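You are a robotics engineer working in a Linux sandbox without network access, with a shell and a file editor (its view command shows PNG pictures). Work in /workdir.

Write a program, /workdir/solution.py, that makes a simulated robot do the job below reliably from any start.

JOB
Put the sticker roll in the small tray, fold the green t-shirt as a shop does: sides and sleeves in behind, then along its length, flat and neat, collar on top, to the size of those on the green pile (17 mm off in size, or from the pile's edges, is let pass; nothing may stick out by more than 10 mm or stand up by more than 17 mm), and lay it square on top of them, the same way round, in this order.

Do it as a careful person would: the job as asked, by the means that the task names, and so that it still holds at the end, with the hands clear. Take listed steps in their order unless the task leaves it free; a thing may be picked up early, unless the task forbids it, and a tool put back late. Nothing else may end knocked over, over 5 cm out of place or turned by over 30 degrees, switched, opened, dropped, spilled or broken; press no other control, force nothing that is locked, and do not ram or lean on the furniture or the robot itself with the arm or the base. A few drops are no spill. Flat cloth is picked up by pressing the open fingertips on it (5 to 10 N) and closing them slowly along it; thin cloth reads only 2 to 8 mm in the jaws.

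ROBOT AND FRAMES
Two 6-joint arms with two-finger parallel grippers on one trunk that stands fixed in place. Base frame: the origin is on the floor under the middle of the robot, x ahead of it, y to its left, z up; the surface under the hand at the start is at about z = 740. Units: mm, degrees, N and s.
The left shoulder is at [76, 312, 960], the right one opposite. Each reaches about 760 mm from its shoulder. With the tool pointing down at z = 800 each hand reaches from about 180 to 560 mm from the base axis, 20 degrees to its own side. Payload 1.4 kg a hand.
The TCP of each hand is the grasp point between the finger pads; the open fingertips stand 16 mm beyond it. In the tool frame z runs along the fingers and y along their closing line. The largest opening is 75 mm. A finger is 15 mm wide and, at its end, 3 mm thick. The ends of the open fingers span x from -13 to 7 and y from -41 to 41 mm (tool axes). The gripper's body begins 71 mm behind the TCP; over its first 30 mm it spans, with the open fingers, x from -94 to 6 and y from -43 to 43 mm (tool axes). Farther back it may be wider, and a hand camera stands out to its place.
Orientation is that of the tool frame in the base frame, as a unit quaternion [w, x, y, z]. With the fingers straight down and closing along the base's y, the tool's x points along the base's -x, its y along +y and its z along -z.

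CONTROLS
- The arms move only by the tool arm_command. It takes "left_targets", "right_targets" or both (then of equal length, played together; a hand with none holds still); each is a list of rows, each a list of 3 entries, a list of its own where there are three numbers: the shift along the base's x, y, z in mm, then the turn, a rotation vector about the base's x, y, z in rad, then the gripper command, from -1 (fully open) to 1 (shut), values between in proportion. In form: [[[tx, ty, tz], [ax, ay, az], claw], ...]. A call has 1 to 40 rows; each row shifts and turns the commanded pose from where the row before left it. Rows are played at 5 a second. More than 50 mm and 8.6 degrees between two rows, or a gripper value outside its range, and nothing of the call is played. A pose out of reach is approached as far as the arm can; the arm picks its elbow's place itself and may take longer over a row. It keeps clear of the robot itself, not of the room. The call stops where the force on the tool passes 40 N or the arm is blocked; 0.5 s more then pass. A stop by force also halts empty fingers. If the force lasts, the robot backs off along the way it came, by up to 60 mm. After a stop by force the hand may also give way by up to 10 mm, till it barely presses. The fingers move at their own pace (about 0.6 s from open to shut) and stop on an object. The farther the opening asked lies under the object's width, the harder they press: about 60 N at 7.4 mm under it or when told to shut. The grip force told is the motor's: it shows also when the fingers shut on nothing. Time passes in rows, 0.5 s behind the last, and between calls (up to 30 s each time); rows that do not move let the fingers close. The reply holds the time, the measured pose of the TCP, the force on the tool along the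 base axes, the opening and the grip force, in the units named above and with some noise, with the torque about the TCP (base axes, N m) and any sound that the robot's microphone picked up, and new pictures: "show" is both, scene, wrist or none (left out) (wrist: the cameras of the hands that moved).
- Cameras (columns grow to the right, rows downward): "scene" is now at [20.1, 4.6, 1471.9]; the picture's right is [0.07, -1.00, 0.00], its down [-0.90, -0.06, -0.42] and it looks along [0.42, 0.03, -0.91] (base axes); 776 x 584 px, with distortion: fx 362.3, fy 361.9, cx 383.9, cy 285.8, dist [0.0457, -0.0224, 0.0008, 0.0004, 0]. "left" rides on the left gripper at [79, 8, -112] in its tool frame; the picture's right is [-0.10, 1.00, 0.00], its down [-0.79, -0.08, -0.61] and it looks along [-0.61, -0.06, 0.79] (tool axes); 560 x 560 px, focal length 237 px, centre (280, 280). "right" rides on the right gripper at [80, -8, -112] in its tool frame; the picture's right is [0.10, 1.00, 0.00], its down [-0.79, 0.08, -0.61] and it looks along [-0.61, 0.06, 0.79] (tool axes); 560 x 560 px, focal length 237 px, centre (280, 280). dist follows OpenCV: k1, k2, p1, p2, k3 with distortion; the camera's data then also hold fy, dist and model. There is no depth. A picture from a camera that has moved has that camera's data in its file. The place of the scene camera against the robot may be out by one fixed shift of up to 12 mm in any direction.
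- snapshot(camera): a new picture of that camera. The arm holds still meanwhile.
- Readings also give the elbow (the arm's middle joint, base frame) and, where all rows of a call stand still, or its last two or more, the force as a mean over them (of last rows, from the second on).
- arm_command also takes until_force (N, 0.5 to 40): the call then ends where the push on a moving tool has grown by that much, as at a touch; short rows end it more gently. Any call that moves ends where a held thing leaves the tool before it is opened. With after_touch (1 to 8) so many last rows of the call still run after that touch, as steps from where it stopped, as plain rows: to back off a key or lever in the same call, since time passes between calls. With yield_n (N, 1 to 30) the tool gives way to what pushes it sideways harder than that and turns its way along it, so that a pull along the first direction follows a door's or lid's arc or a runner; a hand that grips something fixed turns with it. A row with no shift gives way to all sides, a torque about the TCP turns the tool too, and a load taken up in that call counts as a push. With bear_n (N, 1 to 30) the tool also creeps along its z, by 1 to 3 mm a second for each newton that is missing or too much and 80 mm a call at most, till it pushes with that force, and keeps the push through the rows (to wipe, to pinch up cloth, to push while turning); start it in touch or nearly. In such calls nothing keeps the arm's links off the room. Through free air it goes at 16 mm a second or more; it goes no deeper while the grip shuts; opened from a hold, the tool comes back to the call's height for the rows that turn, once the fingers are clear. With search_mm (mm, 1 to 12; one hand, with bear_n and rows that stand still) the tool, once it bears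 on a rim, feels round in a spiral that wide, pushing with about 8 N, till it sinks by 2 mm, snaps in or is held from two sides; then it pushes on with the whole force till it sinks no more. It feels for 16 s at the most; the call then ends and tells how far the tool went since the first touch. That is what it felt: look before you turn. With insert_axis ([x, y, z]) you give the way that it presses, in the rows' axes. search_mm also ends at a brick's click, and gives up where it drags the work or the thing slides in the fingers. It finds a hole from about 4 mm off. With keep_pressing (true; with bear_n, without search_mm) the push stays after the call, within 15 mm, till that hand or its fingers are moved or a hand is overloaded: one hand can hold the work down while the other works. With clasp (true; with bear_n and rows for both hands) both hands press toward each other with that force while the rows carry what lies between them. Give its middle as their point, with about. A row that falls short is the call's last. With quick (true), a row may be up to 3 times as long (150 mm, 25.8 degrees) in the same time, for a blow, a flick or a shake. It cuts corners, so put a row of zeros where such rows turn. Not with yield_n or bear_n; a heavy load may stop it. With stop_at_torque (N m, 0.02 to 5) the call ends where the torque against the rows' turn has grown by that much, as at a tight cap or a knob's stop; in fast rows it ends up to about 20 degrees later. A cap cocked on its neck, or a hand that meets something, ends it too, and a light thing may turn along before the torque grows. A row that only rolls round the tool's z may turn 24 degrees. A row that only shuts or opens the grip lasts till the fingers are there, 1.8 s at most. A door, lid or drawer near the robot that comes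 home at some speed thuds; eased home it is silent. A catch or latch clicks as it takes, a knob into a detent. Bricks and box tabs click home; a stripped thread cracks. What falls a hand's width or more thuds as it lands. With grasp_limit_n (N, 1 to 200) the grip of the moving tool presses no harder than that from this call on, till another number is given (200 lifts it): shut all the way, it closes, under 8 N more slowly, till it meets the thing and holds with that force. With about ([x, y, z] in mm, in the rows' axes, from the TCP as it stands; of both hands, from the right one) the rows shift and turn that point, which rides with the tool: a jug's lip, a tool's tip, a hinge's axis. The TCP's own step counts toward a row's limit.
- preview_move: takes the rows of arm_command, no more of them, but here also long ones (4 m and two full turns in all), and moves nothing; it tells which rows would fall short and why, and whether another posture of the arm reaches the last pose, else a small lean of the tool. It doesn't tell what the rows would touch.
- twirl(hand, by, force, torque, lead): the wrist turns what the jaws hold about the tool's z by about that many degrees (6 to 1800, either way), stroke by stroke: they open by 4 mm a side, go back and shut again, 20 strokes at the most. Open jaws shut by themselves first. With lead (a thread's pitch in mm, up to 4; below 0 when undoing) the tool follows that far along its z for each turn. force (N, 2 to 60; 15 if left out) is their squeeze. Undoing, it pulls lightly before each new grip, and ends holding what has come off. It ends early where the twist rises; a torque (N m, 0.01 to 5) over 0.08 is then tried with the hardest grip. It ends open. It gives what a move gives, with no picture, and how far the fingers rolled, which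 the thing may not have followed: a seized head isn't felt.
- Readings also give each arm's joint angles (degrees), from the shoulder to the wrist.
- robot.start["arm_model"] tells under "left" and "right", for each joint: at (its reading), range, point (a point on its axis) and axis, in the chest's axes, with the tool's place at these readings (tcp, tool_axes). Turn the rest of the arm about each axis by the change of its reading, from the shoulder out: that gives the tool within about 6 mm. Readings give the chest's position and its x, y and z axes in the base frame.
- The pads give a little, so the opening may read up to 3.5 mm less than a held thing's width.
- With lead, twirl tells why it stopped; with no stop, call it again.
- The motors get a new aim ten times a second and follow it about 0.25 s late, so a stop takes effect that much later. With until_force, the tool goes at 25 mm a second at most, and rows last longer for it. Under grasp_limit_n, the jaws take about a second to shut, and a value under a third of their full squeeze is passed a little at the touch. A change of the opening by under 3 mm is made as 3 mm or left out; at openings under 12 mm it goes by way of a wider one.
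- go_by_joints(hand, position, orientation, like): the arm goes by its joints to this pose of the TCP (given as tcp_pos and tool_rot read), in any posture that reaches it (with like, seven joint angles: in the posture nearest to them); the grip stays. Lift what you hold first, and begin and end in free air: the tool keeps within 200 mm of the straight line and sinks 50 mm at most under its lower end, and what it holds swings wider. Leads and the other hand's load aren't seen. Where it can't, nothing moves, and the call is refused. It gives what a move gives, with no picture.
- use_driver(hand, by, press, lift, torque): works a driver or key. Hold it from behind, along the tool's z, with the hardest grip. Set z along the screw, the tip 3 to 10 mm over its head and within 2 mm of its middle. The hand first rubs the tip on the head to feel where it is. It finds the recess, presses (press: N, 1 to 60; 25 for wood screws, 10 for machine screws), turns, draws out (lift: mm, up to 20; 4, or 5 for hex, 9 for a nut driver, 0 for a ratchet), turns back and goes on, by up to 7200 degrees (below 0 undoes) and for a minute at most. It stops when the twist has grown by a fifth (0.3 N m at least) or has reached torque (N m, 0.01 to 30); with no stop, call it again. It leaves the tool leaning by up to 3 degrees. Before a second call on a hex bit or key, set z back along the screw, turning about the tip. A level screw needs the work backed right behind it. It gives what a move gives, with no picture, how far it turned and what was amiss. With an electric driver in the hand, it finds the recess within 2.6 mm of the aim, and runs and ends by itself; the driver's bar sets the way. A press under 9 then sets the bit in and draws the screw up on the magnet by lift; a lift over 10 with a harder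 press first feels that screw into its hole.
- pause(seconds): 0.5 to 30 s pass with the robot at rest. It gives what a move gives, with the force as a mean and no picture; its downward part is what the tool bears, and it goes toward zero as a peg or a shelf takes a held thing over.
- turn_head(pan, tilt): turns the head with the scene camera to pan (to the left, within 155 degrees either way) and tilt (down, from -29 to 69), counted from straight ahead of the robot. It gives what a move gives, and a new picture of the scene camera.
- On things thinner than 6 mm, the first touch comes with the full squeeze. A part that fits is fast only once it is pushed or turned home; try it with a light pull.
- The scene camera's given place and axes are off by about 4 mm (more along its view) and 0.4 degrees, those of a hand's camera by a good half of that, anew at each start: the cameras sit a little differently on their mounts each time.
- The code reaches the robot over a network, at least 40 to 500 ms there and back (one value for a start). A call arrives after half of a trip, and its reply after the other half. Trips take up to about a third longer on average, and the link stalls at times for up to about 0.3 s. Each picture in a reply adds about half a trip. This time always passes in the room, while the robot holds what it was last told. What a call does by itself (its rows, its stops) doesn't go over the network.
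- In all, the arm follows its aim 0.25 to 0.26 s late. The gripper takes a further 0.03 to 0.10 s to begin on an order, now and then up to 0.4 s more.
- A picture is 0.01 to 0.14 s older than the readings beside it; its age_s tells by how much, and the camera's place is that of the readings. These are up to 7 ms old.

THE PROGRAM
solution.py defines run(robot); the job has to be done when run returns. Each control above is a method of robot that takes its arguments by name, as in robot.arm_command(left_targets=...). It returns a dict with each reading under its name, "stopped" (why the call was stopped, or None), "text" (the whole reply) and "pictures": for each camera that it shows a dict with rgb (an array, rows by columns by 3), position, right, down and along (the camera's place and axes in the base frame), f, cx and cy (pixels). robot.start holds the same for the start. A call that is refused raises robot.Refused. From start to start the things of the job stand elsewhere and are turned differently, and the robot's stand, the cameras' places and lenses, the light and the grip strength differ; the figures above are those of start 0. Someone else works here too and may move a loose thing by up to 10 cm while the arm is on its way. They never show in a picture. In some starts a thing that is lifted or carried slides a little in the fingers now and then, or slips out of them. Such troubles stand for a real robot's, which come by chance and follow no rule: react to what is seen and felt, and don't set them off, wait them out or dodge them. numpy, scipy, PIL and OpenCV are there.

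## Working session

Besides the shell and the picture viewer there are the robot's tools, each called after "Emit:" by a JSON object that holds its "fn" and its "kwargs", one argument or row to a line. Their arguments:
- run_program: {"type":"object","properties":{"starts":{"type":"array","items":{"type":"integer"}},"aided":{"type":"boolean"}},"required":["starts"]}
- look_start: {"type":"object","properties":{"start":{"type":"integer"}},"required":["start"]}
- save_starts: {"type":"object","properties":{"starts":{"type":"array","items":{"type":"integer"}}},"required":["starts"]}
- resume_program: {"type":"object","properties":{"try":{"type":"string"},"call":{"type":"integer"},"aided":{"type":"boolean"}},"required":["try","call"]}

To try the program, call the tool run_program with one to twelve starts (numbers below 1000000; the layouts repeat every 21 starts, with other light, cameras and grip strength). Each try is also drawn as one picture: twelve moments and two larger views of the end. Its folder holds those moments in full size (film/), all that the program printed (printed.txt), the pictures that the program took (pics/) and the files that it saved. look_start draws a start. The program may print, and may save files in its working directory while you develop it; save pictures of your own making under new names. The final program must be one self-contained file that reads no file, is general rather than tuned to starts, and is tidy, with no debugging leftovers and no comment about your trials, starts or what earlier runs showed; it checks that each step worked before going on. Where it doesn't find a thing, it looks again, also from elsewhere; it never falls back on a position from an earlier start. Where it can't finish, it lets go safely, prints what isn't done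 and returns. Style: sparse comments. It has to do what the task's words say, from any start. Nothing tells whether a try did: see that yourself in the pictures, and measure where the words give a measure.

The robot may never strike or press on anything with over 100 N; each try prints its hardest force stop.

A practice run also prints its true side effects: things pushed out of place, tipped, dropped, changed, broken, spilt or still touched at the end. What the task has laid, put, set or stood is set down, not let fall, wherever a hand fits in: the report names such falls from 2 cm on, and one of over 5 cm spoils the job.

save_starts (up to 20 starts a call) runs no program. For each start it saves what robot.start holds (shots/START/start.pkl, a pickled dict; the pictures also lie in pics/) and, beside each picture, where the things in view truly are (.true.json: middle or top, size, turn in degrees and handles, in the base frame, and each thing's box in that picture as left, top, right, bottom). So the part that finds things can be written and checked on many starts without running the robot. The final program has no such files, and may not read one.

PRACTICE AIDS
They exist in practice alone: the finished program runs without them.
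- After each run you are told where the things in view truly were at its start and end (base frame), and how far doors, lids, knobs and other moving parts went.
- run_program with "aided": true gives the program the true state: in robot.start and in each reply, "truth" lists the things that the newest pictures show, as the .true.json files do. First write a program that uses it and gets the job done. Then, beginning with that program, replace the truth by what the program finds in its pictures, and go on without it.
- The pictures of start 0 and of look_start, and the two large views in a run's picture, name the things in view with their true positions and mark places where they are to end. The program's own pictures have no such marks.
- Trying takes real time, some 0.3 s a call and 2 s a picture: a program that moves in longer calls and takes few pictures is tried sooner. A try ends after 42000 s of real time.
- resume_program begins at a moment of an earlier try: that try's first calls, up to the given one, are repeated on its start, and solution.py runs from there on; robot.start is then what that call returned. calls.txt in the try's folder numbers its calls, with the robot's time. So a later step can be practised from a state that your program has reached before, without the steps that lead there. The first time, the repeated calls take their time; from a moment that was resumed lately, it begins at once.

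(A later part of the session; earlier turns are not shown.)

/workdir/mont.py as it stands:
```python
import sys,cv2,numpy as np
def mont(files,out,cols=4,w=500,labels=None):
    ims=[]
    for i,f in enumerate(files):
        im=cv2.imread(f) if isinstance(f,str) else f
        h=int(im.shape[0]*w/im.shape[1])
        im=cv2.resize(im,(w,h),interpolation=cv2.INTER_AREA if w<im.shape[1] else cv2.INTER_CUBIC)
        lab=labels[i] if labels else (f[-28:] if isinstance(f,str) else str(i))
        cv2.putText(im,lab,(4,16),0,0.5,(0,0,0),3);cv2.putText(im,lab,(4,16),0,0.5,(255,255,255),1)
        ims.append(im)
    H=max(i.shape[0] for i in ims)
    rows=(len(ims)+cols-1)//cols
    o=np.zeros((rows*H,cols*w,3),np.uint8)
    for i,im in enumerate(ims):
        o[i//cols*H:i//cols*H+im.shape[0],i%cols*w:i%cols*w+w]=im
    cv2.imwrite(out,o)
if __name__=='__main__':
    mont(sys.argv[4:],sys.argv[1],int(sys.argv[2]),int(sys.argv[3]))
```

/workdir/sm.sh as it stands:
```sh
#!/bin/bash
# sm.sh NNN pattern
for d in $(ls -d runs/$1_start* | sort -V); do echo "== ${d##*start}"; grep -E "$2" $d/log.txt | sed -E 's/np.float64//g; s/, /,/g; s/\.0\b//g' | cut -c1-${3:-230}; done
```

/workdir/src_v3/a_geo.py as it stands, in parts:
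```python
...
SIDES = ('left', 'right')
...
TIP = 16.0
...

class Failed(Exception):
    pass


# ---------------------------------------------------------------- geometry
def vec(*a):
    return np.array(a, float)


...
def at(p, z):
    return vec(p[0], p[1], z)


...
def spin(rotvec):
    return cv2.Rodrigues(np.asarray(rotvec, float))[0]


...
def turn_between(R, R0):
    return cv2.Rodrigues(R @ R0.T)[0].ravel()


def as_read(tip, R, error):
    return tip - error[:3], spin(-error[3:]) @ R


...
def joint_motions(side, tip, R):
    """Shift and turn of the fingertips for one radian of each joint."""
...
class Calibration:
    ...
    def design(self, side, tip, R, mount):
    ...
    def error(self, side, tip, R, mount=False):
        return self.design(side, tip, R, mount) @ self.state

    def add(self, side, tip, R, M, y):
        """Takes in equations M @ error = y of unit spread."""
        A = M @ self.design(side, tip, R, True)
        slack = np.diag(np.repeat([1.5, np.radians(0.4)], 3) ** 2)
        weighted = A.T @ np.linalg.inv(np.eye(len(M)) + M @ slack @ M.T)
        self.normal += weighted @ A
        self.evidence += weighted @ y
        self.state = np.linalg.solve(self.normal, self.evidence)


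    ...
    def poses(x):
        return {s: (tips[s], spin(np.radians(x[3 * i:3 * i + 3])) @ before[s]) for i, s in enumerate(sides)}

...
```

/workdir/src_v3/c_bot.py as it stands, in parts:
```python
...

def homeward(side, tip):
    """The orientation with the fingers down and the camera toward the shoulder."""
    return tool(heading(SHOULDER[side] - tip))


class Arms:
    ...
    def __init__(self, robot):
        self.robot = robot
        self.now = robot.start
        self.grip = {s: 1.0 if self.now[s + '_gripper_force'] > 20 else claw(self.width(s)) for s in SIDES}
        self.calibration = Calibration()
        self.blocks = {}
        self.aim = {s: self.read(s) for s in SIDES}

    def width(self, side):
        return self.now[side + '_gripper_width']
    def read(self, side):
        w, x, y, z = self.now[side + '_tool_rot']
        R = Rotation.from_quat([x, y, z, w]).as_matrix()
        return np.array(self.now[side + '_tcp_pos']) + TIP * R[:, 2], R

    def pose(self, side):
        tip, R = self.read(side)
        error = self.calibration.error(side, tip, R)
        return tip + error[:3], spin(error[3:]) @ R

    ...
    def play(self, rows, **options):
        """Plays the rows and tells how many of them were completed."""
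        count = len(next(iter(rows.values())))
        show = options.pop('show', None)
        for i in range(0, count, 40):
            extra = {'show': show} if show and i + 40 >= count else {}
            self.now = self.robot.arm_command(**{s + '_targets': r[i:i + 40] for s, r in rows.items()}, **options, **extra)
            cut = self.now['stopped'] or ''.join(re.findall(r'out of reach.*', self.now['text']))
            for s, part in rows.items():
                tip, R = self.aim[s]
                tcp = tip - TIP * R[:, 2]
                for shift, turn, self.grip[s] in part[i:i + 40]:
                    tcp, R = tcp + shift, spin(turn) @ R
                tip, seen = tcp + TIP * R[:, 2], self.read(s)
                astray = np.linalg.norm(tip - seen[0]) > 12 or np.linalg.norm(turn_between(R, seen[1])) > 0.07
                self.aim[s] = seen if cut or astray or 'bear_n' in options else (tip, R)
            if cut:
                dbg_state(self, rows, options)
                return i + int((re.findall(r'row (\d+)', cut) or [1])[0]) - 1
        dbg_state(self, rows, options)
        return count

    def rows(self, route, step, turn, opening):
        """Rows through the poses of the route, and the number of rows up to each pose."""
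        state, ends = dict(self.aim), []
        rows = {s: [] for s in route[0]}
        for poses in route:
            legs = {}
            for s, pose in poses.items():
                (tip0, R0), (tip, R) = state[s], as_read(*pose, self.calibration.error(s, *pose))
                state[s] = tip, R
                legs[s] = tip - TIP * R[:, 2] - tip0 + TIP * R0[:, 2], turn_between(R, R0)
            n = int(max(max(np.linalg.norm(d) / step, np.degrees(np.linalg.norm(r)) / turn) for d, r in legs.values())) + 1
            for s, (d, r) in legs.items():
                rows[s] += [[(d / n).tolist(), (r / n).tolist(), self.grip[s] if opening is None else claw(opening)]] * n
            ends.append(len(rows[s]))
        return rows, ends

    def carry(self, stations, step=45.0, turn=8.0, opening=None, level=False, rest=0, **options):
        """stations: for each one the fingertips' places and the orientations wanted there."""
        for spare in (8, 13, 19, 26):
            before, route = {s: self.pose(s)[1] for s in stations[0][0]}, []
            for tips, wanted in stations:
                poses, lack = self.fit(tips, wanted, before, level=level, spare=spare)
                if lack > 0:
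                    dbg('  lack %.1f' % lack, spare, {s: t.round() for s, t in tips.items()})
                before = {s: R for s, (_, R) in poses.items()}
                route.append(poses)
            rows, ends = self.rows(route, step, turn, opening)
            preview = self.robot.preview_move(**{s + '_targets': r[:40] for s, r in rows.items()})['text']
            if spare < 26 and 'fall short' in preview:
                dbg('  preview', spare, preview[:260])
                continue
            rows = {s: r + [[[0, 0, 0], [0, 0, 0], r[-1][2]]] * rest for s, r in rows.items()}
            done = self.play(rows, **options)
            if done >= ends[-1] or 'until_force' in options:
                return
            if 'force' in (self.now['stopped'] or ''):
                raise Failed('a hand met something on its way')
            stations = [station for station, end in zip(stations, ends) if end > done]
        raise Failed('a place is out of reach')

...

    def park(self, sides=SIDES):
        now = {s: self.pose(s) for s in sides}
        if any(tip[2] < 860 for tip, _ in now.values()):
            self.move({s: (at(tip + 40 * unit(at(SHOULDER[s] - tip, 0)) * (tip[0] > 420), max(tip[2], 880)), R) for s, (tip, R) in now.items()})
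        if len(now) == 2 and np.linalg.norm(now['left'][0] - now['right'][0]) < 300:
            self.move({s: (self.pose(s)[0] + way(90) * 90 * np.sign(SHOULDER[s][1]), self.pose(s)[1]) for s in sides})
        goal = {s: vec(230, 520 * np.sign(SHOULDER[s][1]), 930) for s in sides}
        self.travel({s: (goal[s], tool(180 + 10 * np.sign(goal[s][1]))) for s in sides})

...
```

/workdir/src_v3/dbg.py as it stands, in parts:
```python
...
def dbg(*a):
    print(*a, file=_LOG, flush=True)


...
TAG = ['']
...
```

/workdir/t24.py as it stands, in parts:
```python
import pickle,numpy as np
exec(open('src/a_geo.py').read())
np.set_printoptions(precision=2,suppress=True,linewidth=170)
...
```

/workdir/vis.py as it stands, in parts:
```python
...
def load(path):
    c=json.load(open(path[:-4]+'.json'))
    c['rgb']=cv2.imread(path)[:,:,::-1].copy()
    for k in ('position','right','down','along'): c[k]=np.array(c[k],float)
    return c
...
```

Emit:
{"fn": "run_program", "kwargs": {
  "starts": [0,1,2],
  "aided": true
}}

```text
start 0: the program ran to its end; ended at 154 s after 120 calls; force stops 0; side effects: none; picture: runs/020_start0/film.png
truly, at the start (base frame, mm): sticker roll middle [529.0, 326.0, 754.0], turned 89.0 degrees; green t-shirt middle [449.0, 51.0, 742.0], its own corners (two of the hem, then the upper outer ends) [[615.0, 283.0, 742.0], [282.0, 283.0, 742.0], [196.0, -63.0, 743.0], [701.0, -63.0, 743.0]], the middle of its top edge [448.0, -151.0, 742.0], 100% lying open; folded green t-shirt middle [395.0, -293.0, 771.0], turned -88.0 degrees; folded green t-shirt middle [396.0, -287.0, 750.0], turned -91.0 degrees; small tray middle [611.0, -279.0, 751.0], turned 167.0 degrees
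truly, at the end (base frame, mm): sticker roll middle [529.0, 326.0, 754.0], turned 89.0 degrees; prize dish top [611.0, -279.0, 744.0], turned 167.0 degrees; green t-shirt middle [449.0, 51.0, 742.0], its own corners (two of the hem, then the upper outer ends) [[615.0, 283.0, 742.0], [282.0, 283.0, 742.0], [196.0, -63.0, 743.0], [701.0, -63.0, 743.0]], the middle of its top edge [448.0, -151.0, 742.0], 100% lying open; folded green t-shirt middle [395.0, -293.0, 771.0], turned -88.0 degrees; folded green t-shirt middle [396.0, -287.0, 750.0], turned -91.0 degrees; small tray middle [611.0, -279.0, 751.0], turned 167.0 degrees

start 1: the program ran to its end; ended at 122 s after 120 calls; force stops 0; side effects: none; picture: runs/020_start1/film.png
truly, at the start (base frame, mm): sticker roll middle [339.0, 261.0, 754.0], turned 170.0 degrees; prize dish top [627.0, -376.0, 744.0], turned -180.0 degrees; green t-shirt middle [427.0, -12.0, 742.0], its own corners (two of the hem, then the upper outer ends) [[577.0, 231.0, 742.0], [245.0, 208.0, 742.0], [184.0, -144.0, 743.0], [687.0, -109.0, 743.0]], the middle of its top edge [442.0, -214.0, 742.0], 100% lying open; folded green t-shirt middle [424.0, -375.0, 771.0], turned -83.0 degrees; folded green t-shirt middle [424.0, -367.0, 750.0], turned -86.0 degrees; small tray middle [627.0, -376.0, 751.0], turned -180.0 degrees
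truly, at the end (base frame, mm): sticker roll middle [339.0, 261.0, 754.0], turned 170.0 degrees; prize dish top [627.0, -376.0, 744.0], turned -180.0 degrees; green t-shirt middle [427.0, -12.0, 742.0], its own corners (two of the hem, then the upper outer ends) [[577.0, 231.0, 742.0], [245.0, 208.0, 742.0], [184.0, -144.0, 743.0], [687.0, -109.0, 743.0]], the middle of its top edge [442.0, -214.0, 742.0], 100% lying open; folded green t-shirt middle [424.0, -375.0, 771.0], turned -83.0 degrees; folded green t-shirt middle [424.0, -367.0, 750.0], turned -86.0 degrees; small tray middle [627.0, -376.0, 751.0], turned -180.0 degrees

start 2: the program ran to its end; ended at 126 s after 120 calls; force stops 0; side effects: none; picture: runs/020_start2/film.png
truly, at the start (base frame, mm): sticker roll middle [323.0, 312.0, 754.0], turned 46.0 degrees; prize dish top [631.0, -318.0, 744.0], turned -166.0 degrees; green t-shirt middle [405.0, 5.0, 742.0], its own corners (two of the hem, then the upper outer ends) [[525.0, 264.0, 742.0], [198.0, 202.0, 742.0], [179.0, -155.0, 743.0], [675.0, -60.0, 743.0]], the middle of its top edge [443.0, -194.0, 742.0], 100% lying open; folded green t-shirt middle [423.0, -343.0, 771.0], turned -85.0 degrees; folded green t-shirt middle [421.0, -342.0, 750.0], turned -88.0 degrees
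truly, at the end (base frame, mm): sticker roll middle [323.0, 312.0, 754.0], turned 46.0 degrees; prize dish top [631.0, -318.0, 744.0], turned -166.0 degrees; green t-shirt middle [405.0, 5.0, 742.0], its own corners (two of the hem, then the upper outer ends) [[525.0, 264.0, 742.0], [198.0, 202.0, 742.0], [179.0, -155.0, 743.0], [675.0, -60.0, 743.0]], the middle of its top edge [443.0, -194.0, 742.0], 100% lying open; folded green t-shirt middle [423.0, -343.0, 771.0], turned -85.0 degrees; folded green t-shirt middle [421.0, -342.0, 750.0], turned -88.0 degrees; small tray middle [631.0, -318.0, 751.0], turned -166.0 degrees
```

```bash
cd /workdir; python3 t24.py
```

```text
0 l 0 0.29-0.12(0.12|-0.54-0.11 0.27) 0.68-0.14(0.23|1.01-0.17 0.51) 0.63-0.13(0.21|-0.51-0.15 0.26) 0.45+0.12(0.21|0.40+0.14 0.37) 0.46-0.06(0.19|0.21-0.07 0.48) 0.40-0.10(0.14|-4.20-0.09 0.31) [-0.01 -0.63  1.49] [2.35 1.58 2.48]
0 l 1 0.28-0.13(0.12|-0.71-0.13 0.26) 0.67-0.13(0.22|1.28-0.09 0.50) 0.60-0.16(0.19|-0.68-0.18 0.23) 0.41+0.13(0.21|0.46+0.16 0.38) 0.47-0.06(0.18|0.21-0.06 0.49) 0.41-0.09(0.15|-5.01-0.08 0.36) [-0.06 -0.66  1.48] [2.3  1.55 2.53]
0 r 0 0.21+0.01(0.14|-0.42+0.02 0.23) 0.58+0.09(0.22|0.87-0.01 0.51) 0.59-0.24(0.25|-0.51-0.17 0.29) 0.48+0.16(0.27|0.35+0.20 0.45) 0.40-0.01(0.17|-0.41-0.02 0.42) 0.36+0.05(0.18|-4.47+0.08 0.28) [0.25 0.1  0.66] [2.17 1.19 2.28]
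0 r 1 0.20+0.03(0.15|-0.60+0.00 0.20) 0.56+0.06(0.24|1.48-0.07 0.43) 0.58-0.22(0.27|-0.73-0.14 0.27) 0.48+0.14(0.28|0.42+0.18 0.47) 0.42+0.03(0.17|0.62+0.03 0.43) 0.35+0.07(0.19|-4.99+0.07 0.31) [0.31 0.12 0.75] [2.13 1.15 2.24]
1 l 0 0.32-0.05(0.09|-0.69-0.05 0.26) 0.64-0.01(0.20|0.83-0.07 0.54) 0.49-0.03(0.27|-0.39-0.01 0.33) 0.37+0.00(0.21|0.24-0.00 0.37) 0.38-0.12(0.15|1.02-0.13 0.39) 0.37-0.10(0.15|-4.37-0.11 0.28) [ 0.13 -0.02  0.36] [2.09 1.69 2.41]
1 l 1 0.30-0.04(0.09|-0.53-0.06 0.28) 0.62-0.01(0.20|1.44-0.04 0.41) 0.47-0.05(0.26|-0.56-0.02 0.25) 0.35+0.02(0.21|0.29+0.01 0.37) 0.36-0.10(0.15|-0.34-0.10 0.39) 0.36-0.08(0.15|-4.80-0.08 0.33) [ 0.14 -0.04  0.42] [1.96 1.63 2.33]
1 r 0 0.26-0.17(0.16|-0.65-0.19 0.27) 0.59+0.14(0.23|1.01+0.09 0.48) 0.62+0.00(0.31|-0.56+0.01 0.34) 0.46-0.22(0.26|0.30-0.15 0.44) 0.42-0.10(0.16|1.06-0.10 0.41) 0.37-0.03(0.20|-3.18-0.05 0.34) [ 0.7  -0.44 -0.51] [2.23 1.49 2.36]
1 r 1 0.25-0.18(0.16|-0.94-0.21 0.21) 0.58+0.13(0.24|1.33+0.12 0.52) 0.60+0.01(0.30|-0.79-0.01 0.32) 0.47-0.23(0.23|0.35-0.15 0.45) 0.42-0.12(0.17|0.53-0.12 0.44) 0.36-0.05(0.20|-3.35-0.08 0.34) [ 0.74 -0.45 -0.45] [2.2  1.49 2.36]
2 l 0 0.29-0.06(0.14|-0.70-0.03 0.26) 0.66-0.32(0.24|1.04-0.37 0.56) 0.51+0.44(0.35|-0.41+0.43 0.43) 0.45-0.29(0.23|0.19-0.27 0.47) 0.40-0.03(0.17|1.45-0.02 0.40) 0.34-0.08(0.16|-4.11-0.05 0.28) [-0.8  -0.16  0.05] [2.06 1.46 2.64]
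2 l 1 0.27-0.06(0.14|-0.82-0.05 0.23) 0.65-0.32(0.25|1.26-0.35 0.51) 0.48+0.43(0.34|-0.58+0.41 0.34) 0.42-0.27(0.19|0.42-0.24 0.39) 0.40-0.04(0.17|1.15-0.05 0.41) 0.34-0.09(0.15|-4.94-0.07 0.27) [-0.86 -0.13  0.09] [1.96 1.4  2.65]
2 r 0 0.30+0.22(0.20|-0.75+0.23 0.30) 0.60-0.11(0.25|1.09-0.16 0.51) 0.60-0.04(0.25|-0.53-0.04 0.29) 0.48-0.07(0.40|0.37+0.04 0.52) 0.49+0.09(0.20|0.14+0.11 0.50) 0.38-0.01(0.28|-4.53-0.01 0.34) [0.09 0.85 0.79] [2.15 1.74 2.34]
2 r 1 0.30+0.21(0.19|-0.59+0.20 0.32) 0.61-0.12(0.25|1.43-0.17 0.52) 0.59-0.04(0.25|-0.76-0.01 0.27) 0.47-0.07(0.37|0.44+0.02 0.51) 0.49+0.09(0.18|0.25+0.10 0.51) 0.36-0.00(0.26|-4.99-0.01 0.35) [0.13 0.86 0.84] [2.15 1.73 2.36]
```

```bash
cd /workdir && cat om.py fake.py; python3 - <<'E'
import pickle
L=pickle.load(open('layouts.pkl','rb'))
print(type(L)); 
for k,v in (L.items() if isinstance(L,dict) else enumerate(L)):
    print(k, str(v)[:300]); break
E
python3 om.py pics/a.png 2 700 743 150 800 -500 500 runs/018_start0/map0.png runs/018_start0/map1.png; ./sm.sh 018 '^ t' | sed -n 1,45p
```

```text
import sys,glob,os
from vis import *
from mont import mont
# om.py out cols w z x0 x1 y0 y1 files: top views
z,x0,x1,y0,y1=map(float,sys.argv[4:9])
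fs=[f for f in sys.argv[9:] if os.path.exists(f)]
mont([ortho(load(f),z,(x0,x1),(y0,y1),1.0,False) for f in fs],sys.argv[1],int(sys.argv[2]),int(sys.argv[3]),[f.split('start')[-1][:-4] for f in fs])
# kinematic stand-in for the robot: python3 fake.py START
import sys,pickle,os,numpy as np
from vis import load
k=sys.argv[1]
os.makedirs('/tmp/fk',exist_ok=True); os.chdir('/tmp/fk')
exec(open('/workdir/solution.py').read())
class Fake:
    class Refused(Exception): pass
    def __init__(s):
        s.start=pickle.load(open('/workdir/shots/%s/start.pkl'%k,'rb'))
        l=pickle.load(open('/workdir/layouts.pkl','rb'))[int(k)]
        s.start['truth']=[dict(name='green t-shirt',centre=l['shirt'])]
        s.r={a:b for a,b in s.start.items() if a not in('truth',)}; s.r['stopped']=None; s.r['text']=''
        s.r['pictures']=dict(s.r['pictures'],scene=load('/workdir/runs/015_start%s/map0.png'%k))
    def turn_head(s,**k): return dict(s.r)
    def snapshot(s,**k): return dict(s.r)
    def pause(s,**k): return dict(s.r)
    def preview_move(s,**k): return {'text':''}
    def arm_command(s,**k):
        n=len(k.get('left_targets') or k.get('right_targets')); worst=(0,0,0)
        for i in range(n):
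            poses={}
            for side in SIDES:
                w,x,y,z=s.r[side+'_tool_rot']; R=Rotation.from_quat([x,y,z,w]).as_matrix(); p=np.array(s.r[side+'_tcp_pos'])
                if side+'_targets' in k:
                    d,r,c=k[side+'_targets'][i]; p=p+d; R=spin(r)@R
                    x,y,z,w=Rotation.from_matrix(R).as_quat()
                    s.r.update({side+'_tool_rot':[w,x,y,z],side+'_tcp_pos':p,side+'_gripper_width':max(4,(1-c)*37.5)})
                poses[side]=p+TIP*R[:,2],R
            sh=shortfalls(poses,{a:np.zeros(6) for a in SIDES},[],4)
            worst=max(worst,(round(sh.max(),1),int(sh.argmax()),i))
        s.r['time_s']+=0.2*n+0.8
        if worst[0]>0: dbg('   !! row lack',worst)
        return dict(s.r)
P['dry']=0.01
Arms.locate=lambda *a:True
dbg_pic=lambda *a:None
run(Fake())
print(open('log.txt').read())
<class 'dict'>
0 {'pile': array([ 395., -293.,    0.]), 'h': 2.0, 'shirt': [449.0, 51.0, 742.0], 'hs': -90.0660089333687, 'roll': [529.0, 326.0, 754.0], 'tray': [611.0, -279.0, 751.0], 'tyaw': 167.0}
== 0
 t3.1 w5 n10 L [231,519,934] F[0,-1,0] w74.9 R [226,-516,930] F[-1,2,-2] w74.9 [('l',-171,0,1),('r',170,-1,0)]  
 t9.4 w15 n14 L [358,266,818] F[-2,3,0] w33.4 R [356,-111,820] F[-1,0,0] w34.6 [('l',91,-12,0),('r',103,7,0)]  
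 t11.4 w20 n3 L [365,264,796] F[0,0,1] w33.4 R [359,-109,798] F[0,0,2] w34.6 [('l',90,-11,1),('r',102,8,1)]  
 t13.7 w24 n3 L [365,264,770] F[0,0,1] w33.4 R [359,-108,772] F[0,0,1] w34.6 [('l',89,-11,0),('r',102,8,1)]  
 t15.5 w27 n1 L [365,263,758] F[-1,1,2] w33.4 R [358,-108,759] F[0,0,1] w34.6 [('l',89,-11,0),('r',102,8,1)]  
 t16.8 w38 n2 L [364,264,743] F[-1,0,5] w33.4 R [357,-109,742] F[0,-1,7] w34.6 [('l',89,-11,0),('r',102,8,1)]  
 t18.5 w74 n3 L [363,264,742] F[0,-1,12] w33.4 R [356,-110,741] F[-2,-2,14] w34.2 [('l',89,-12,0),('r',102,8,0)]  
 t21.9 w152 n8 L [365,267,743] F[-2,-2,12] w4.2 R [361,-109,741] F[-3,0,11] w3.8 [('l',88,-13,-2),('r',102,7,-1)]  
 t23.6 w196 n4 L [378,268,753] F[0,-2,-2] w3.8 R [371,-110,753] F[0,1,-2] w3.8 [('l',89,-13,-1),('r',102,8,-1)]  
 t31.5 w394 n32 L [242,167,1092] F[2,0,0] w3.4 R [606,220,1090] F[1,1,1] w3.4 [('l',-169,17,-20),('r',135,65,25)]  
 t38.6 w500 n26 L [269,-110,758] F[-2,6,4] w3.4 R [646,-56,758] F[-2,-1,1] w3.4 [('l',-158,-18,3),('r',-177,30,31)]  
 t40.4 w528 n2 L [266,-110,754] F[-2,4,2] w30.4 R [648,-57,758] F[-3,-1,1] w30.4 [('l',-158,-18,3),('r',-177,31,31)]  
 t42.4 w554 n3 L [264,-108,792] F[-1,1,-2] w30.4 R [644,-74,803] F[6,0,-1] w30.4 [('l',-157,-19,4),('r',-177,31,32)]  
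 t44.6 w562 n2 L [266,-111,881] F[1,0,-1] w30.4 R [614,-90,882] F[6,1,0] w30.4 [('l',-158,-19,-1),('r',-178,32,32)]  
 t49.1 w569 n16 L [232,514,939] F[-2,-3,-2] w30.4 R [235,-520,935] F[-2,2,-1] w30.4 [('l',-170,0,-2),('r',170,2,2)]  
 t54.6 w581 n14 R [256,49,825] F[-3,-4,0] w34.6 L [620,119,838] F[-6,3,-1] w34.6 [('r',-169,-10,2),('l',-170,27,-4)]  
 t56.5 w585 n3 R [256,50,802] F[-1,-2,1] w34.6 L [617,119,796] F[0,1,2] w34.6 [('r',-169,-11,2),('l',-170,28,0)]  
 t58.8 w590 n3 R [247,46,766] F[-2,-4,0] w34.6 L [616,119,768] F[0,0,1] w34.6 [('r',-170,-12,-1),('l',-170,28,0)]  
 t60.6 w593 n1 R [248,48,754] F[-1,-1,2] w34.6 L [614,119,750] F[3,-2,0] w34.6 [('r',-170,-12,0),('l',-170,27,1)]  
 t61.9 w599 n2 L [617,118,747] F[3,-1,1] w34.6 R [248,51,740] F[-3,-5,1] w34.6 [('l',-170,27,0),('r',-170,-12,0)]  
 t63.6 w622 n3 L [611,120,731] F[0,0,10] w34.2 R [248,52,734] F[-2,-4,7] w34.6 [('l',-170,26,1),('r',-170,-13,-1)]  
 t66.9 w693 n8 L [616,112,730] F[-5,3,11] w3.4 R [249,52,733] F[3,4,11] w3.4 [('l',-171,26,2),('r',-170,-13,2)]  
 t68.6 w730 n4 L [618,101,752] F[2,-1,-1] w3.4 R [249,36,742] F[2,2,0] w3.4 [('l',-170,26,2),('r',-170,-13,0)]  
 t72.7 w799 n14 R [284,-126,901] F[3,2,0] w3.4 L [652,-58,895] F[-2,2,0] w3.4 [('r',-169,-11,0),('l',-160,48,-18)]  
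 t77.2 w851 n13 R [252,40,757] F[-1,-1,-1] w3.4 L [620,107,739] F[6,-3,-1] w3.4 [('r',-172,-10,-15),('l',-162,26,-16)]  
 t79.5 w880 n2 L [619,106,738] F[0,0,0] w30.4 R [251,40,757] F[-3,-5,1] w30.4 [('l',-162,26,-16),('r',-172,-11,-15)]  
 t81.3 w895 n3 L [610,113,785] F[3,-2,-1] w30.4 R [257,43,804] F[4,6,0] w30.4 [('l',-162,23,-19),('r',-172,-10,-12)]  
 t83.5 w898 n3 L [580,127,885] F[4,-2,0] w30.4 R [259,40,880] F[1,3,0] w30.4 [('l',-161,23,-19),('r',-172,-5,-6)]  
 t87.6 w903 n14 L [235,520,938] F[-2,-2,-2] w30.4 R [231,-524,935] F[-2,2,-1] w30.4 [('l',-171,1,-1),('r',170,0,-1)]  
 t92.9 w911 n13 R [380,-421,896] F[-1,0,-1] w74.9 [('r',94,-13,0)]  
 t95.8 w915 n7 R [387,-422,758] F[-1,0,1] w74.9 [('r',93,-13,0)]  
 t98 w920 n5 R [378,-373,739] F[2,-4,1] w74.9 [('r',92,-14,-1)]  
 t100.6 w924 n6 R [380,-394,876] F[0,1,-2] w74.9 [('r',92,-15,-2)]  
 t104.2 w929 n12 L [237,522,939] F[1,1,0] w30.4 R [233,-520,934] F[2,-2,1] w74.9 [('l',-170,1,-1),('r',169,-1,2)]  
 t110.6 w940 n21 L [329,-177,930] F[-2,4,-1] w70.7 R [330,-386,926] F[1,-2,1] w69.9 [('l',78,41,18),('r',-93,26,-13)]  
 t112.4 w944 n3 L [322,-250,911] F[-1,4,0] w70.7 R [330,-328,915] F[2,-3,1] w69.9 [('l',76,44,18),('r',-84,31,-14)]  
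 t114.8 w949 n4 L [325,-257,854] F[1,-1,2] w70.7 R [331,-325,850] F[2,-1,0] w69.9 [('l',62,40,33),('r',-77,29,-30)]  
 t116.8 w952 n2 L [319,-243,887] F[0,1,-2] w70.7 R [329,-323,916] F[-2,1,-2] w69.9 [('l',74,42,20),('r',-84,31,-17)]  
 t118.7 w954 n3 L [323,-161,927] F[0,-3,-1] w70.7 R [330,-412,926] F[-1,3,0] w69.9 [('l',75,43,19),('r',-97,26,-14)]  
 t121.6 w957 n8 L [433,156,895] F[-4,0,-1] w50.5 R [452,-169,890] F[-5,0,-1] w50.2 [('l',99,36,1),('r',-80,29,0)]  
 t123.7 w959 n4 L [431,49,871] F[-4,3,0] w50.5 R [449,-60,866] F[-6,-2,-1] w50.2 [('l',99,37,0),('r',-80,30,1)]  
 t125.5 w962 n3 L [441,43,839] F[0,0,1] w50.5 R [455,-57,847] F[0,0,2] w50.2 [('l',99,37,1),('r',-80,30,0)]  
 t128 w966 n4 L [443,42,795] F[1,1,2] w50.5 R [453,-55,788] F[1,0,1] w50.2 [('l',99,37,1),('r',-81,29,0)]  
 t129.9 w971 n1 L [441,42,760] F[-1,0,2] w50.5 R [452,-56,753] F[-2,-2,0] w50.2 [('l',99,36,0),('r',-81,29,0)]  
```

View /workdir/pics/a.png

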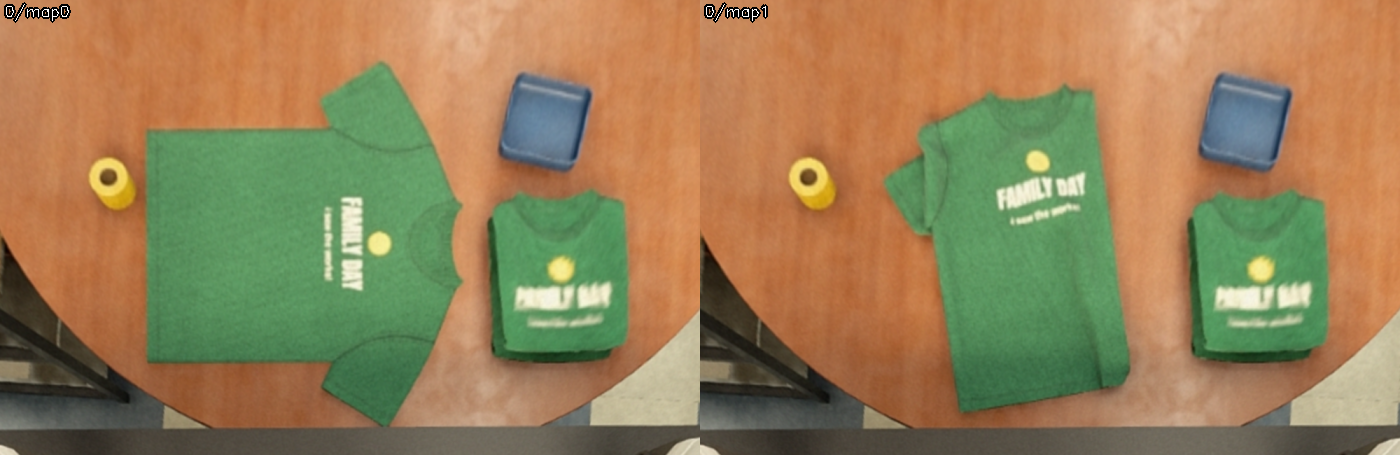

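```bash
cd /workdir && python3 om.py pics/m3.png 4 390 795 220 600 -480 -90 $(ls runs/017_start*/map3.png | sort -V); ./sm.sh 017 '^END|^PARAM|PINCH c' 260; grep -h RAW runs/017_start0/log.txt; ls runs/017_start0
```

```text
== 0
PARAM 0 {'open': 34,'force': 10,'taut': 2,'over2': 0,'hem_low': 0,'inset': 42,'mid_open': 60,'mid_force': 12}
PINCH c [('left',[2,-3,-2],[2,-9,-3],5.3),('right',[0,-1,-4],[4,3,-4],6.8)]
END top 826 corners [[-102,-86],[101,-82],[61,130],[-116,85]] own [[69,93],[76,-28],[34,17],[55,14]] neck [99,18] centre [-14,12] size None
== 1
PARAM 1 {'open': 46,'force': 10,'taut': 2,'over2': 6,'hem_low': 0,'inset': 42,'mid_open': 74,'mid_force': 12}
PINCH c [('left',[3,-1,-2],[6,-7,-2],6.7),('right',[-0,-0,-5],[6,5,-5],8.1)]
END top 818 corners [[-117,-81],[95,-97],[78,111],[-112,93]] own [[80,95],[76,-61],[51,17],[53,8]] neck [98,-5] centre [-14,5] size None
== 2
PARAM 2 {'open': 34,'force': 10,'taut': 6,'over2': 12,'hem_low': 0,'inset': 50,'mid_open': 60,'mid_force': 12}
PINCH c [('left',[6,-8,0],[7,-12,0],4.8),('right',[0,2,-4],[5,7,-4],5.2)]
END top 820 corners [[84,-117],[62,111],[-112,85],[-118,-88]] own [[65,101],[77,-72],[21,0],[51,-18]] neck [95,-22] centre [-16,-5] size None
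== 3
PARAM 3 {'open': 46,'force': 10,'taut': 6,'over2': 0,'hem_low': 35,'inset': 50,'mid_open': 74,'mid_force': 12}
PINCH c [('left',[6,-9,7],[10,-16,14],6.8),('right',[2,-0,-3],[9,8,1],6.8)]
END top 818 corners [[-112,-73],[67,-113],[84,106],[-115,92]] own [[84,106],[78,-18],[47,12],[55,15]] neck [91,-8] centre [-14,7] size None
== 4
PARAM 4 {'open': 34,'force': 10,'taut': 2,'over2': 6,'hem_low': 35,'inset': 42,'mid_open': 60,'mid_force': 16}
PINCH c [('left',[-3,-1,-12],[1,-6,-11],5.1),('right',[-2,-2,-7],[3,3,-7],6.2)]
END top 820 corners [[-122,-75],[87,-117],[91,100],[-111,96]] own [[50,119],[55,-68],[56,-4],[66,3]] neck [110,-19] centre [-16,2] size None
== 5
PARAM 5 {'open': 46,'force': 10,'taut': 2,'over2': 12,'hem_low': 35,'inset': 42,'mid_open': 74,'mid_force': 16}
PINCH c [('left',[3,-5,-3],[5,-12,-3],6.3),('right',[1,-0,-6],[6,6,-6],6.3)]
END top 820 corners [[-109,-81],[85,-104],[65,128],[-117,76]] own [[65,128],[84,-30],[36,21],[58,12]] neck [93,-8] centre [-14,6] size None
== 6
PARAM 6 {'open': 34,'force': 13,'taut': 6,'over2': 0,'hem_low': 0,'inset': 50,'mid_open': 60,'mid_force': 16}
PINCH c [('left',[9,-8,-0],[14,-19,8],5.2),('right',[-4,-2,-9],[6,6,-4],6)]
END top 821 corners [[-104,-89],[104,-93],[77,121],[-107,83]] own [[68,107],[64,-2],[38,51],[71,14]] neck [109,-3] centre [-8,11] size None
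== 7
PARAM 7 {'open': 46,'force': 13,'taut': 6,'over2': 6,'hem_low': 0,'inset': 50,'mid_open': 74,'mid_force': 16}
PINCH c [('left',[3,-4,-3],[6,-10,-3],6.1),('right',[0,-1,-9],[3,5,-9],4.9)]
END top 821 corners [[-101,-91],[102,-87],[61,131],[-112,87]] own [[79,108],[80,-50],[49,45],[57,41]] neck [101,26] centre [-8,10] size None
== 8
PARAM 8 {'open': 34,'force': 13,'taut': 2,'over2': 12,'hem_low': 0,'inset': 42,'mid_open': 60,'mid_force': 20}
PINCH c [('left',[1,-2,-10],[12,-14,-3],5.2),('right',[0,-1,-7],[13,9,-2],6.3)]
END top 816 corners [[-116,-86],[82,-109],[57,135],[-124,92]] own [[57,135],[67,-37],[56,-11],[48,-4]] neck [98,-3] centre [-18,4] size None
== 9
PARAM 9 {'open': 46,'force': 13,'taut': 2,'over2': 0,'hem_low': 35,'inset': 42,'mid_open': 74,'mid_force': 20}
PINCH c [('left',[0,-2,-8],[3,-9,-8],5.5),('right',[-0,0,-6],[5,6,-6],5.9)]
END top 819 corners [[-126,-73],[78,-115],[92,88],[-104,93]] own [[81,95],[49,-69],[42,13],[50,-23]] neck [98,-18] centre [-17,-1] size None
== 13
PARAM 13 {'open': 46,'force': 13,'taut': 6,'over2': 12,'hem_low': 35,'inset': 50,'mid_open': 74,'mid_force': 20}
PINCH c [('left',[10,-11,-3],[15,-22,7],0.9),('right',[1,-0,-4],[4,5,1],7.1)]
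== 17
PARAM 17 {'open': 34,'force': 13,'taut': 6,'over2': 6,'hem_low': 35,'inset': 50,'mid_open': 60,'mid_force': 20}
PINCH c [('left',[9,-10,-1],[20,-15,-2],6.8),('right',[1,0,-6],[13,9,-6],6.8)]
END top 824 corners [[94,-71],[64,121],[-121,75],[-100,-91]] own [[80,98],[72,-17],[36,-4],[32,-25]] neck [87,26] centre [-18,10] size None
RAW {'name': 'green t-shirt', 'centre': [381.0, -273.0, 794.0], 'corners': [[299.0, -375.0, 800.0], [501.0, -361.0, 795.0], [450.0, -151.0, 786.0], [276.0, -205.0, 813.0]], 'top_z': 826.0, 'own_corners': [[460.0, -188.0, 784.0], [473.0, -308.0, 791.0], [429.0, -265.0, 790.0], [450.0, -267.0, 790.0]], 'lies_open': 0.29, 'neck': [494.0, -261.0, 783.0]}
a_down_left.json
a_down_left.png
a_down_right.json
a_down_right.png
a_free_left.json
a_free_left.png
a_free_right.json
a_free_right.png
a_press_left.json
a_press_left.png
a_press_right.json
a_press_right.png
a_top_left.json
a_top_left.png
a_top_right.json
a_top_right.png
a_top_scene.json
a_top_scene.png
b_down_left.json
b_down_left.png
b_down_right.json
b_down_right.png
b_free_left.json
b_free_left.png
b_free_right.json
b_free_right.png
b_press_left.json
b_press_left.png
b_press_right.json
b_press_right.png
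b_top_left.json
b_top_left.png
b_top_right.json
b_top_right.png
b_top_scene.json
b_top_scene.png
c_down_left.json
c_down_left.png
c_down_right.json
c_down_right.png
c_down_scene.json
c_down_scene.png
c_free_left.json
c_free_left.png
c_free_right.json
c_free_right.png
c_half_left.json
c_half_left.png
c_half_right.json
c_half_right.png
c_half_scene.json
c_half_scene.png
c_hang_left.json
c_hang_left.png
c_hang_right.json
c_hang_right.png
c_hang_scene.json
c_hang_scene.png
c_over_left.json
c_over_left.png
c_over_right.json
c_over_right.png
c_over_scene.json
c_over_scene.png
c_press_left.json
c_press_left.png
c_press_right.json
c_press_right.png
calls.txt
film
film.png
log.txt
map0.json
map0.png
map1.json
map1.png
map2.json
map2.png
map2b.json
map2b.png
map3.json
map3.png
pics
printed.txt
push1_right.json
push1_right.png
side_left.json
side_left.png
side_right.json
side_right.png
solution.py
```

View /workdir/pics/m3.png

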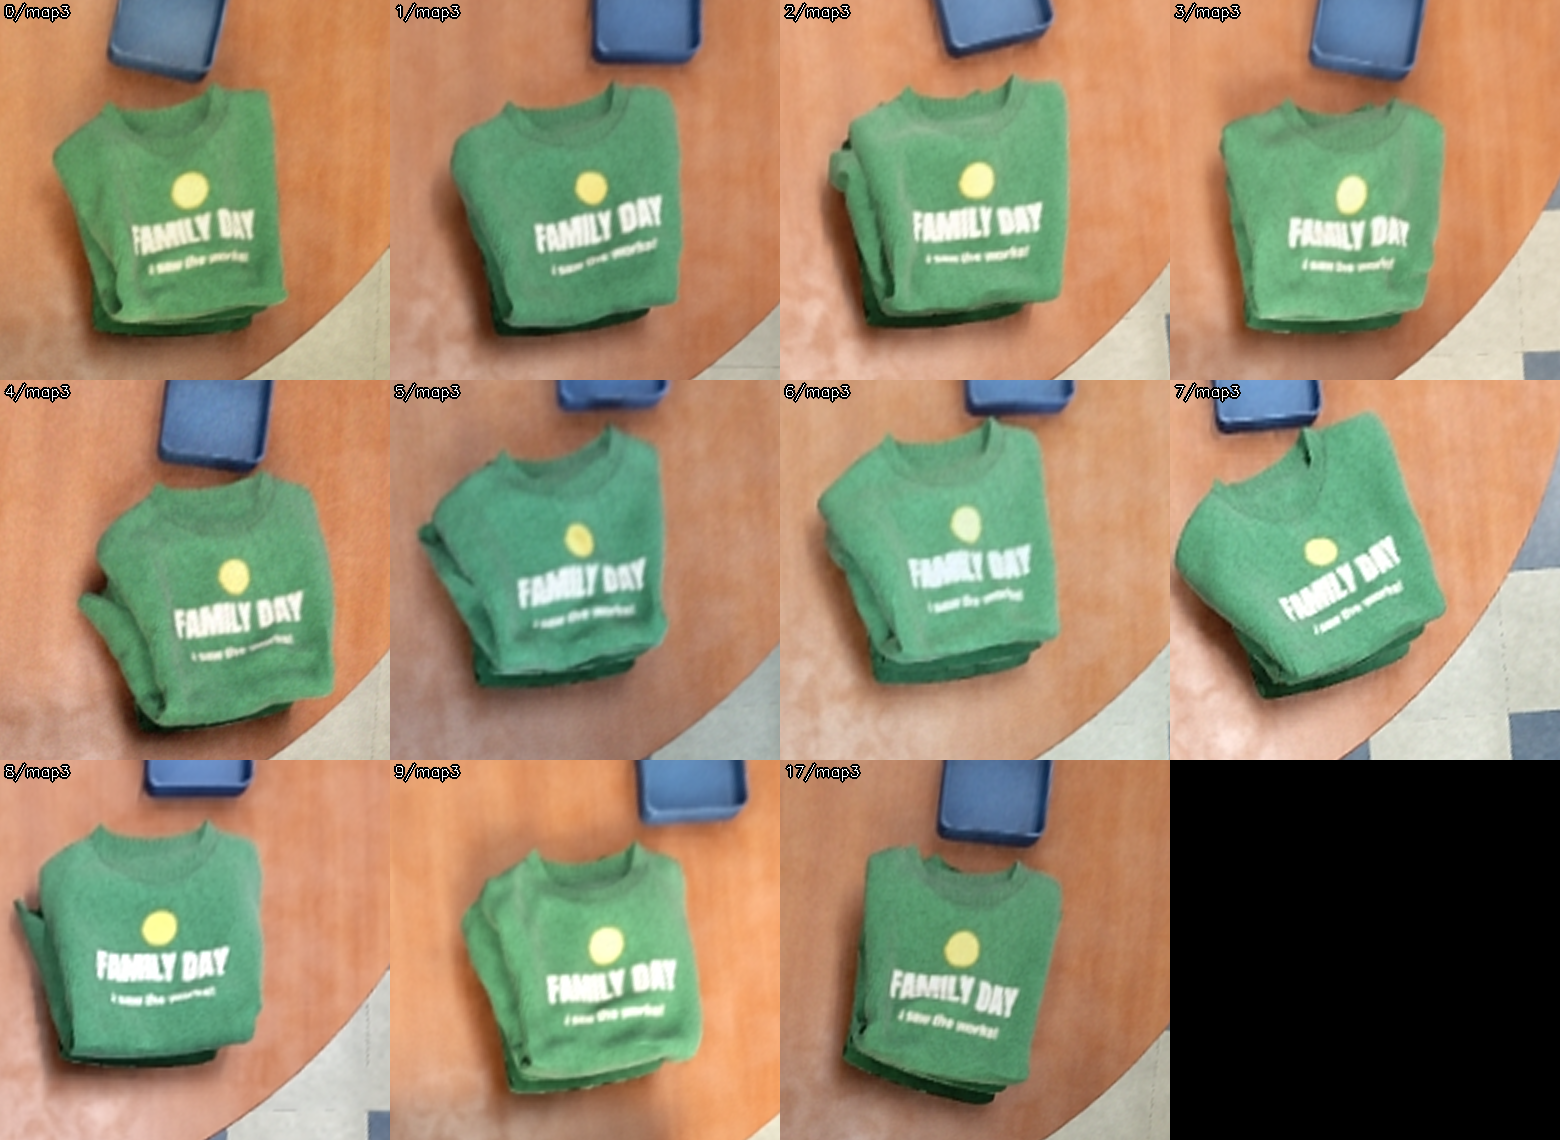

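```bash
cd /workdir && cp -r src src_v4 && python3 - <<'E'
s=open('src/c_bot.py').read()
s=s.replace('''def homeward(side, tip):''','''def trailing(side, lag, before, after, gain=1.0):
    """The angles by which friction keeps the joints behind their command after a move, and what that makes at the fingertips."""
    J = joint_motions(side, *after)
    motion = np.linalg.lstsq(J, np.r_[after[0] - before[0], turn_between(after[1], before[1])], rcond=None)[0]
    lag = np.clip(lag + gain * motion, -FRICTION, FRICTION)
    return lag, J @ lag


def homeward(side, tip):''')
s=s.replace('''        self.aim = {s: self.read(s) for s in SIDES}
''','''        self.aim = {s: self.read(s) for s in SIDES}
        self.lag = {s: np.zeros(6) for s in SIDES}
''')
s=s.replace('''                tip, R = self.aim[s]
                tcp = tip - TIP * R[:, 2]
                for shift, turn, self.grip[s] in part[i:i + 40]:
                    tcp, R = tcp + shift, spin(turn) @ R
                tip, seen = tcp + TIP * R[:, 2], self.read(s)
                astray = np.linalg.norm(tip - seen[0]) > 12 or np.linalg.norm(turn_between(R, seen[1])) > 0.07
                self.aim[s] = seen if cut or astray or 'bear_n' in options else (tip, R)
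''','''                for shift, turn, self.grip[s] in part[i:i + 40]:
                    tip, R = self.aim[s]
                    self.aim[s] = tip + shift + TIP * (spin(turn) @ R - R)[:, 2], spin(turn) @ R
                    self.lag[s] = trailing(s, self.lag[s], (tip, R), self.aim[s])[0]
                if cut:
                    self.lag[s] = np.zeros(6)
                    self.recall(s)
''')
s=s.replace('''    def rows(self, route''','''    def recall(self, side):
        """Reckons the commanded pose from the reading, where the robot has changed it by itself."""
        seen = self.read(side)
        self.aim[side] = as_read(*seen, -joint_motions(side, *seen) @ self.lag[side])

    def rows(self, route''')
s=s.replace('''        state, ends = dict(self.aim), []
''','''        state, lag, reached, ends = dict(self.aim), dict(self.lag), {s: self.read(s) for s in SIDES}, []
''')
s=s.replace('''                (tip0, R0), (tip, R) = state[s], as_read(*pose, self.calibration.error(s, *pose))
                state[s] = tip, R
''','''                goal = as_read(*pose, self.calibration.error(s, *pose))
                lag[s], lead = trailing(s, lag[s], reached[s], goal, 4)
                (tip0, R0), (tip, R) = state[s], as_read(*goal, -lead)
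                state[s], reached[s] = (tip, R), goal
''')
s=s.replace('''                before = {s: R for s, (_, R) in poses.items()}
''','''                dbg_off(poses, wanted)
                before = {s: R for s, (_, R) in poses.items()}
''')
s=s.replace('''            if done >= ends[-1] or''','''            dbg('    miss', [(self.pose(s)[0] - p).round().astype(int).tolist() for s, (p, _) in route[-1].items()])
            if done >= ends[-1] or''')
s=s.replace('''    def park(self''','''    def touched(self, side, z):
        """Improves the calibration by the known height of what the fingertips bear on."""
        tip, R = self.read(side)
        for _ in range(3):
            self.calibration.add(side, tip, R, np.eye(6)[2:3], vec(z - tip[2]), False)

    def park(self''')
open('src/c_bot.py','w').write(s)
s=open('src/a_geo.py').read()
s=s.replace("def add(self, side, tip, R, M, y):","def add(self, side, tip, R, M, y, mount=True):").replace("self.design(side, tip, R, True)","self.design(side, tip, R, mount)")
s=s.replace("\n\n\nclass Failed","\nFRICTION = np.radians([0.28, 0.62, 0.57, 0.45, 0.43, 0.37])\n\n\nclass Failed")
open('src/a_geo.py','w').write(s)
s=open('src/dbg.py').read()
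s+='''

def dbg_off(poses, wanted):
    off = {s[0]: np.degrees(R.T @ turn_between(R, wanted[s])).round().astype(int).tolist() for s, (_, R) in poses.items()}
    if TAG[0] == 'd' and max(max(map(abs, o)) for o in off.values()) > 2:
        dbg('    off', off, [p.round().astype(int).tolist() for p, _ in poses.values()])


def dbg_packet(arms, pile, tag):
    I = lambda a: np.round(a).astype(int).tolist()
    loc = lambda c: I([(at(c, 0) - at(pile.middle, 0)) @ pile.u, (at(c, 0) - at(pile.middle, 0)) @ pile.v])
    for t in arms.now.get('truth', []):
        if t['name'] == 'green t-shirt':
            dbg('PACK', tag, 'top', t['top_z'], sorted([loc(c) for c in t['corners']], key=lambda c: (c[0] > 0, c[1])), 'own', [loc(c) for c in t['own_corners']], 'neck', loc(t['neck']))
'''
open('src/dbg.py','w').write(s)
E
./sm.sh 018 'PINCH' 200 | head -60
```

```text
== 0
PINCH a [('left',[0,-0,-1],[-13,3,-0],3.8),('right',[0,0,-2],[-10,2,-2],3.8)]
PINCH b [('left',[-5,-0,-12],[-3,6,-13],3.4),('right',[-1,0,-9],[-3,15,-10],3.4)]
PINCH c [('left',[1,-3,-2],[1,-7,-3],6.1),('right',[1,0,-5],[3,3,-5],4.9)]
PINCH d [('left',[2,-0,11],4.2),('right',[6,-0,14],4.2)]
== 1
PINCH a [('left',[0,2,2],[-8,3,2],3.7),('right',[1,-0,-3],[-8,-0,-3],3.3)]
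PINCH b [('left',[5,-2,2],[5,5,2],3.7),('right',[2,1,-5],[0,14,-6],4.1)]
PINCH c [('left',[3,-1,1],[5,-12,5],6.7),('right',[2,1,-4],[4,7,-1],6.3)]
PINCH d [('left',[8,-5,16],6.3),('right',[8,3,16],5.9)]
== 2
PINCH a [('left',[2,-0,0],[-10,1,0],3.8),('right',[1,-1,-1],[-6,-3,-2],3.7)]
PINCH b [('left',[3,-0,-4],[3,4,-4],3.7),('right',[-1,-0,-5],[-3,12,-6],2.5)]
PINCH c [('left',[4,-6,1],[12,-12,6],3.4),('right',[1,2,-3],[2,7,2],4.4)]
PINCH d [('left',[7,-6,17],6.1),('right',[10,4,16],6.6)]
== 3
PINCH a [('left',[1,-1,2],[-9,2,2],4),('right',[1,1,-4],[-6,3,-4],2.5)]
PINCH b [('left',[7,-2,8],[6,2,9],4),('right',[2,2,-4],[1,13,-5],3.4)]
PINCH c [('left',[1,-1,0],[3,-4,0],5.9),('right',[-1,1,-2],[0,5,-2],5.3)]
PINCH d [('left',[4,-0,13],3.1),('right',[2,-4,9],4.7)]
== 4
PINCH a [('left',[-4,1,-8],[-11,3,-8],3.9),('right',[2,2,-2],[-8,4,-2],4.3)]
PINCH b [('left',[-8,3,-11],[-7,9,-13],3.5),('right',[-1,1,-4],[-4,12,-5],3.9)]
PINCH c [('left',[1,-2,-5],[1,-5,-5],6.2),('right',[0,-0,-5],[2,3,-5],5.1)]
PINCH d [('left',[3,-1,10],5.1),('right',[3,-4,11],4.7)]
== 5
PINCH a [('left',[1,-1,2],[-9,1,2],4.1),('right',[2,0,-1],[-9,-2,-1],4.1)]
PINCH b [('left',[-1,1,-5],[1,7,-5],3.7),('right',[-4,-1,-5],[-7,13,-6],1.9)]
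PINCH c [('left',[0,-3,-3],[4,-8,-3],4.4),('right',[3,2,-2],[-1,4,-3],8.1)]
PINCH d [('left',[0,3,8],3.7),('right',[4,-5,10],7.8)]
== 6
PINCH a [('left',[1,-1,0],[-10,1,1],3.7),('right',[0,-0,-1],[-10,-2,-1],3.9)]
PINCH b [('left',[-4,2,-10],[-3,7,-11],3.5),('right',[1,4,-8],[-3,15,-10],4.1)]
PINCH c [('left',[1,0,-3],[5,-4,-3],6),('right',[-3,-2,-7],[-0,4,-8],6.3)]
PINCH d [('left',[2,-1,10],5.7),('right',[6,-3,12],3.9)]
== 7
PINCH a [('left',[0,0,2],[-9,2,3],3.9),('right',[-2,-1,-7],[-9,-1,-8],4.2)]
PINCH b [('left',[-3,0,-9],[-2,6,-9],3.6),('right',[0,1,-10],[-3,15,-12],3.1)]
PINCH c [('left',[1,-1,-4],[8,-9,1],7.1),('right',[-2,2,-7],[3,10,-3],5.4)]
PINCH d [('left',[7,-4,14],6.3),('right',[11,3,15],5.8)]
== 8
PINCH a [('left',[1,-1,-3],[-8,1,-4],4.2),('right',[3,1,3],[-11,1,3],3.8)]
PINCH b [('left',[-4,2,-9],[-3,9,-9],3.8),('right',[1,1,-6],[-1,12,-7],2.4)]
PINCH c [('left',[-0,-1,-5],[10,-10,-0],4.5),('right',[3,-0,-4],[5,6,-1],5.2)]
PINCH d [('left',[9,-7,18],5.6),('right',[11,4,17],7)]
== 9
PINCH a [('left',[-0,1,-4],[-9,2,-5],3.9),('right',[1,1,-6],[-7,-1,-6],3.9)]
PINCH b [('left',[-2,1,-13],[-3,11,-13],3.5),('right',[-1,-0,-6],[-3,13,-7],3.5)]
PINCH c [('left',[-3,1,-7],[1,-5,-7],7.4),('right',[-0,0,-6],[-0,5,-6],6.6)]
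PINCH d [('left',[3,-2,11],4.3),('right',[6,-2,13],2.7)]
== 13
PINCH a [('left',[1,-0,1],[-9,1,1],3.9),('right',[1,2,-5],[-6,2,-6],3.2)]
PINCH b [('left',[0,1,-2],[-0,7,-2],3.5),('right',[-1,-3,-9],[-4,7,-10],3.5)]
PINCH c [('left',[2,-1,-1],[8,-6,-1],7.1),('right',[1,-0,-5],[2,3,-5],6.2)]
PINCH d [('left',[4,-0,12],4.6),('right',[1,-3,9],4.4)]
== 17
PINCH a [('left',[2,1,4],[-11,5,4],4),('right',[1,0,0],[-8,3,0],3.6)]
PINCH b [('left',[3,0,-3],[4,7,-3],3.4),('right',[3,2,-8],[1,13,-9],3.1)]
PINCH c [('left',[2,-1,1],[6,-11,3],5.2),('right',[-2,1,-4],[2,8,-1],6.1)]
PINCH d [('left',[6,-7,17],5.4),('right',[5,4,14],5.1)]
```

```bash
cd /workdir && cat wc.py; python3 wc.py pics/a.png 6 260 $(for k in 0 2 7 8; do for s in right left; do for n in c_tent c_around c_deep; do echo runs/018_start$k/${n}_$s.png; done; done; done)
```

```text
import sys,cv2
from mont import mont
# wc.py out cols w files : wrist pictures cropped round the fingers
ims=[cv2.imread(f)[150:370,160:400] for f in sys.argv[4:]]
mont(ims,sys.argv[1],int(sys.argv[2]),int(sys.argv[3]),[f.split('start')[-1] for f in sys.argv[4:]])
```

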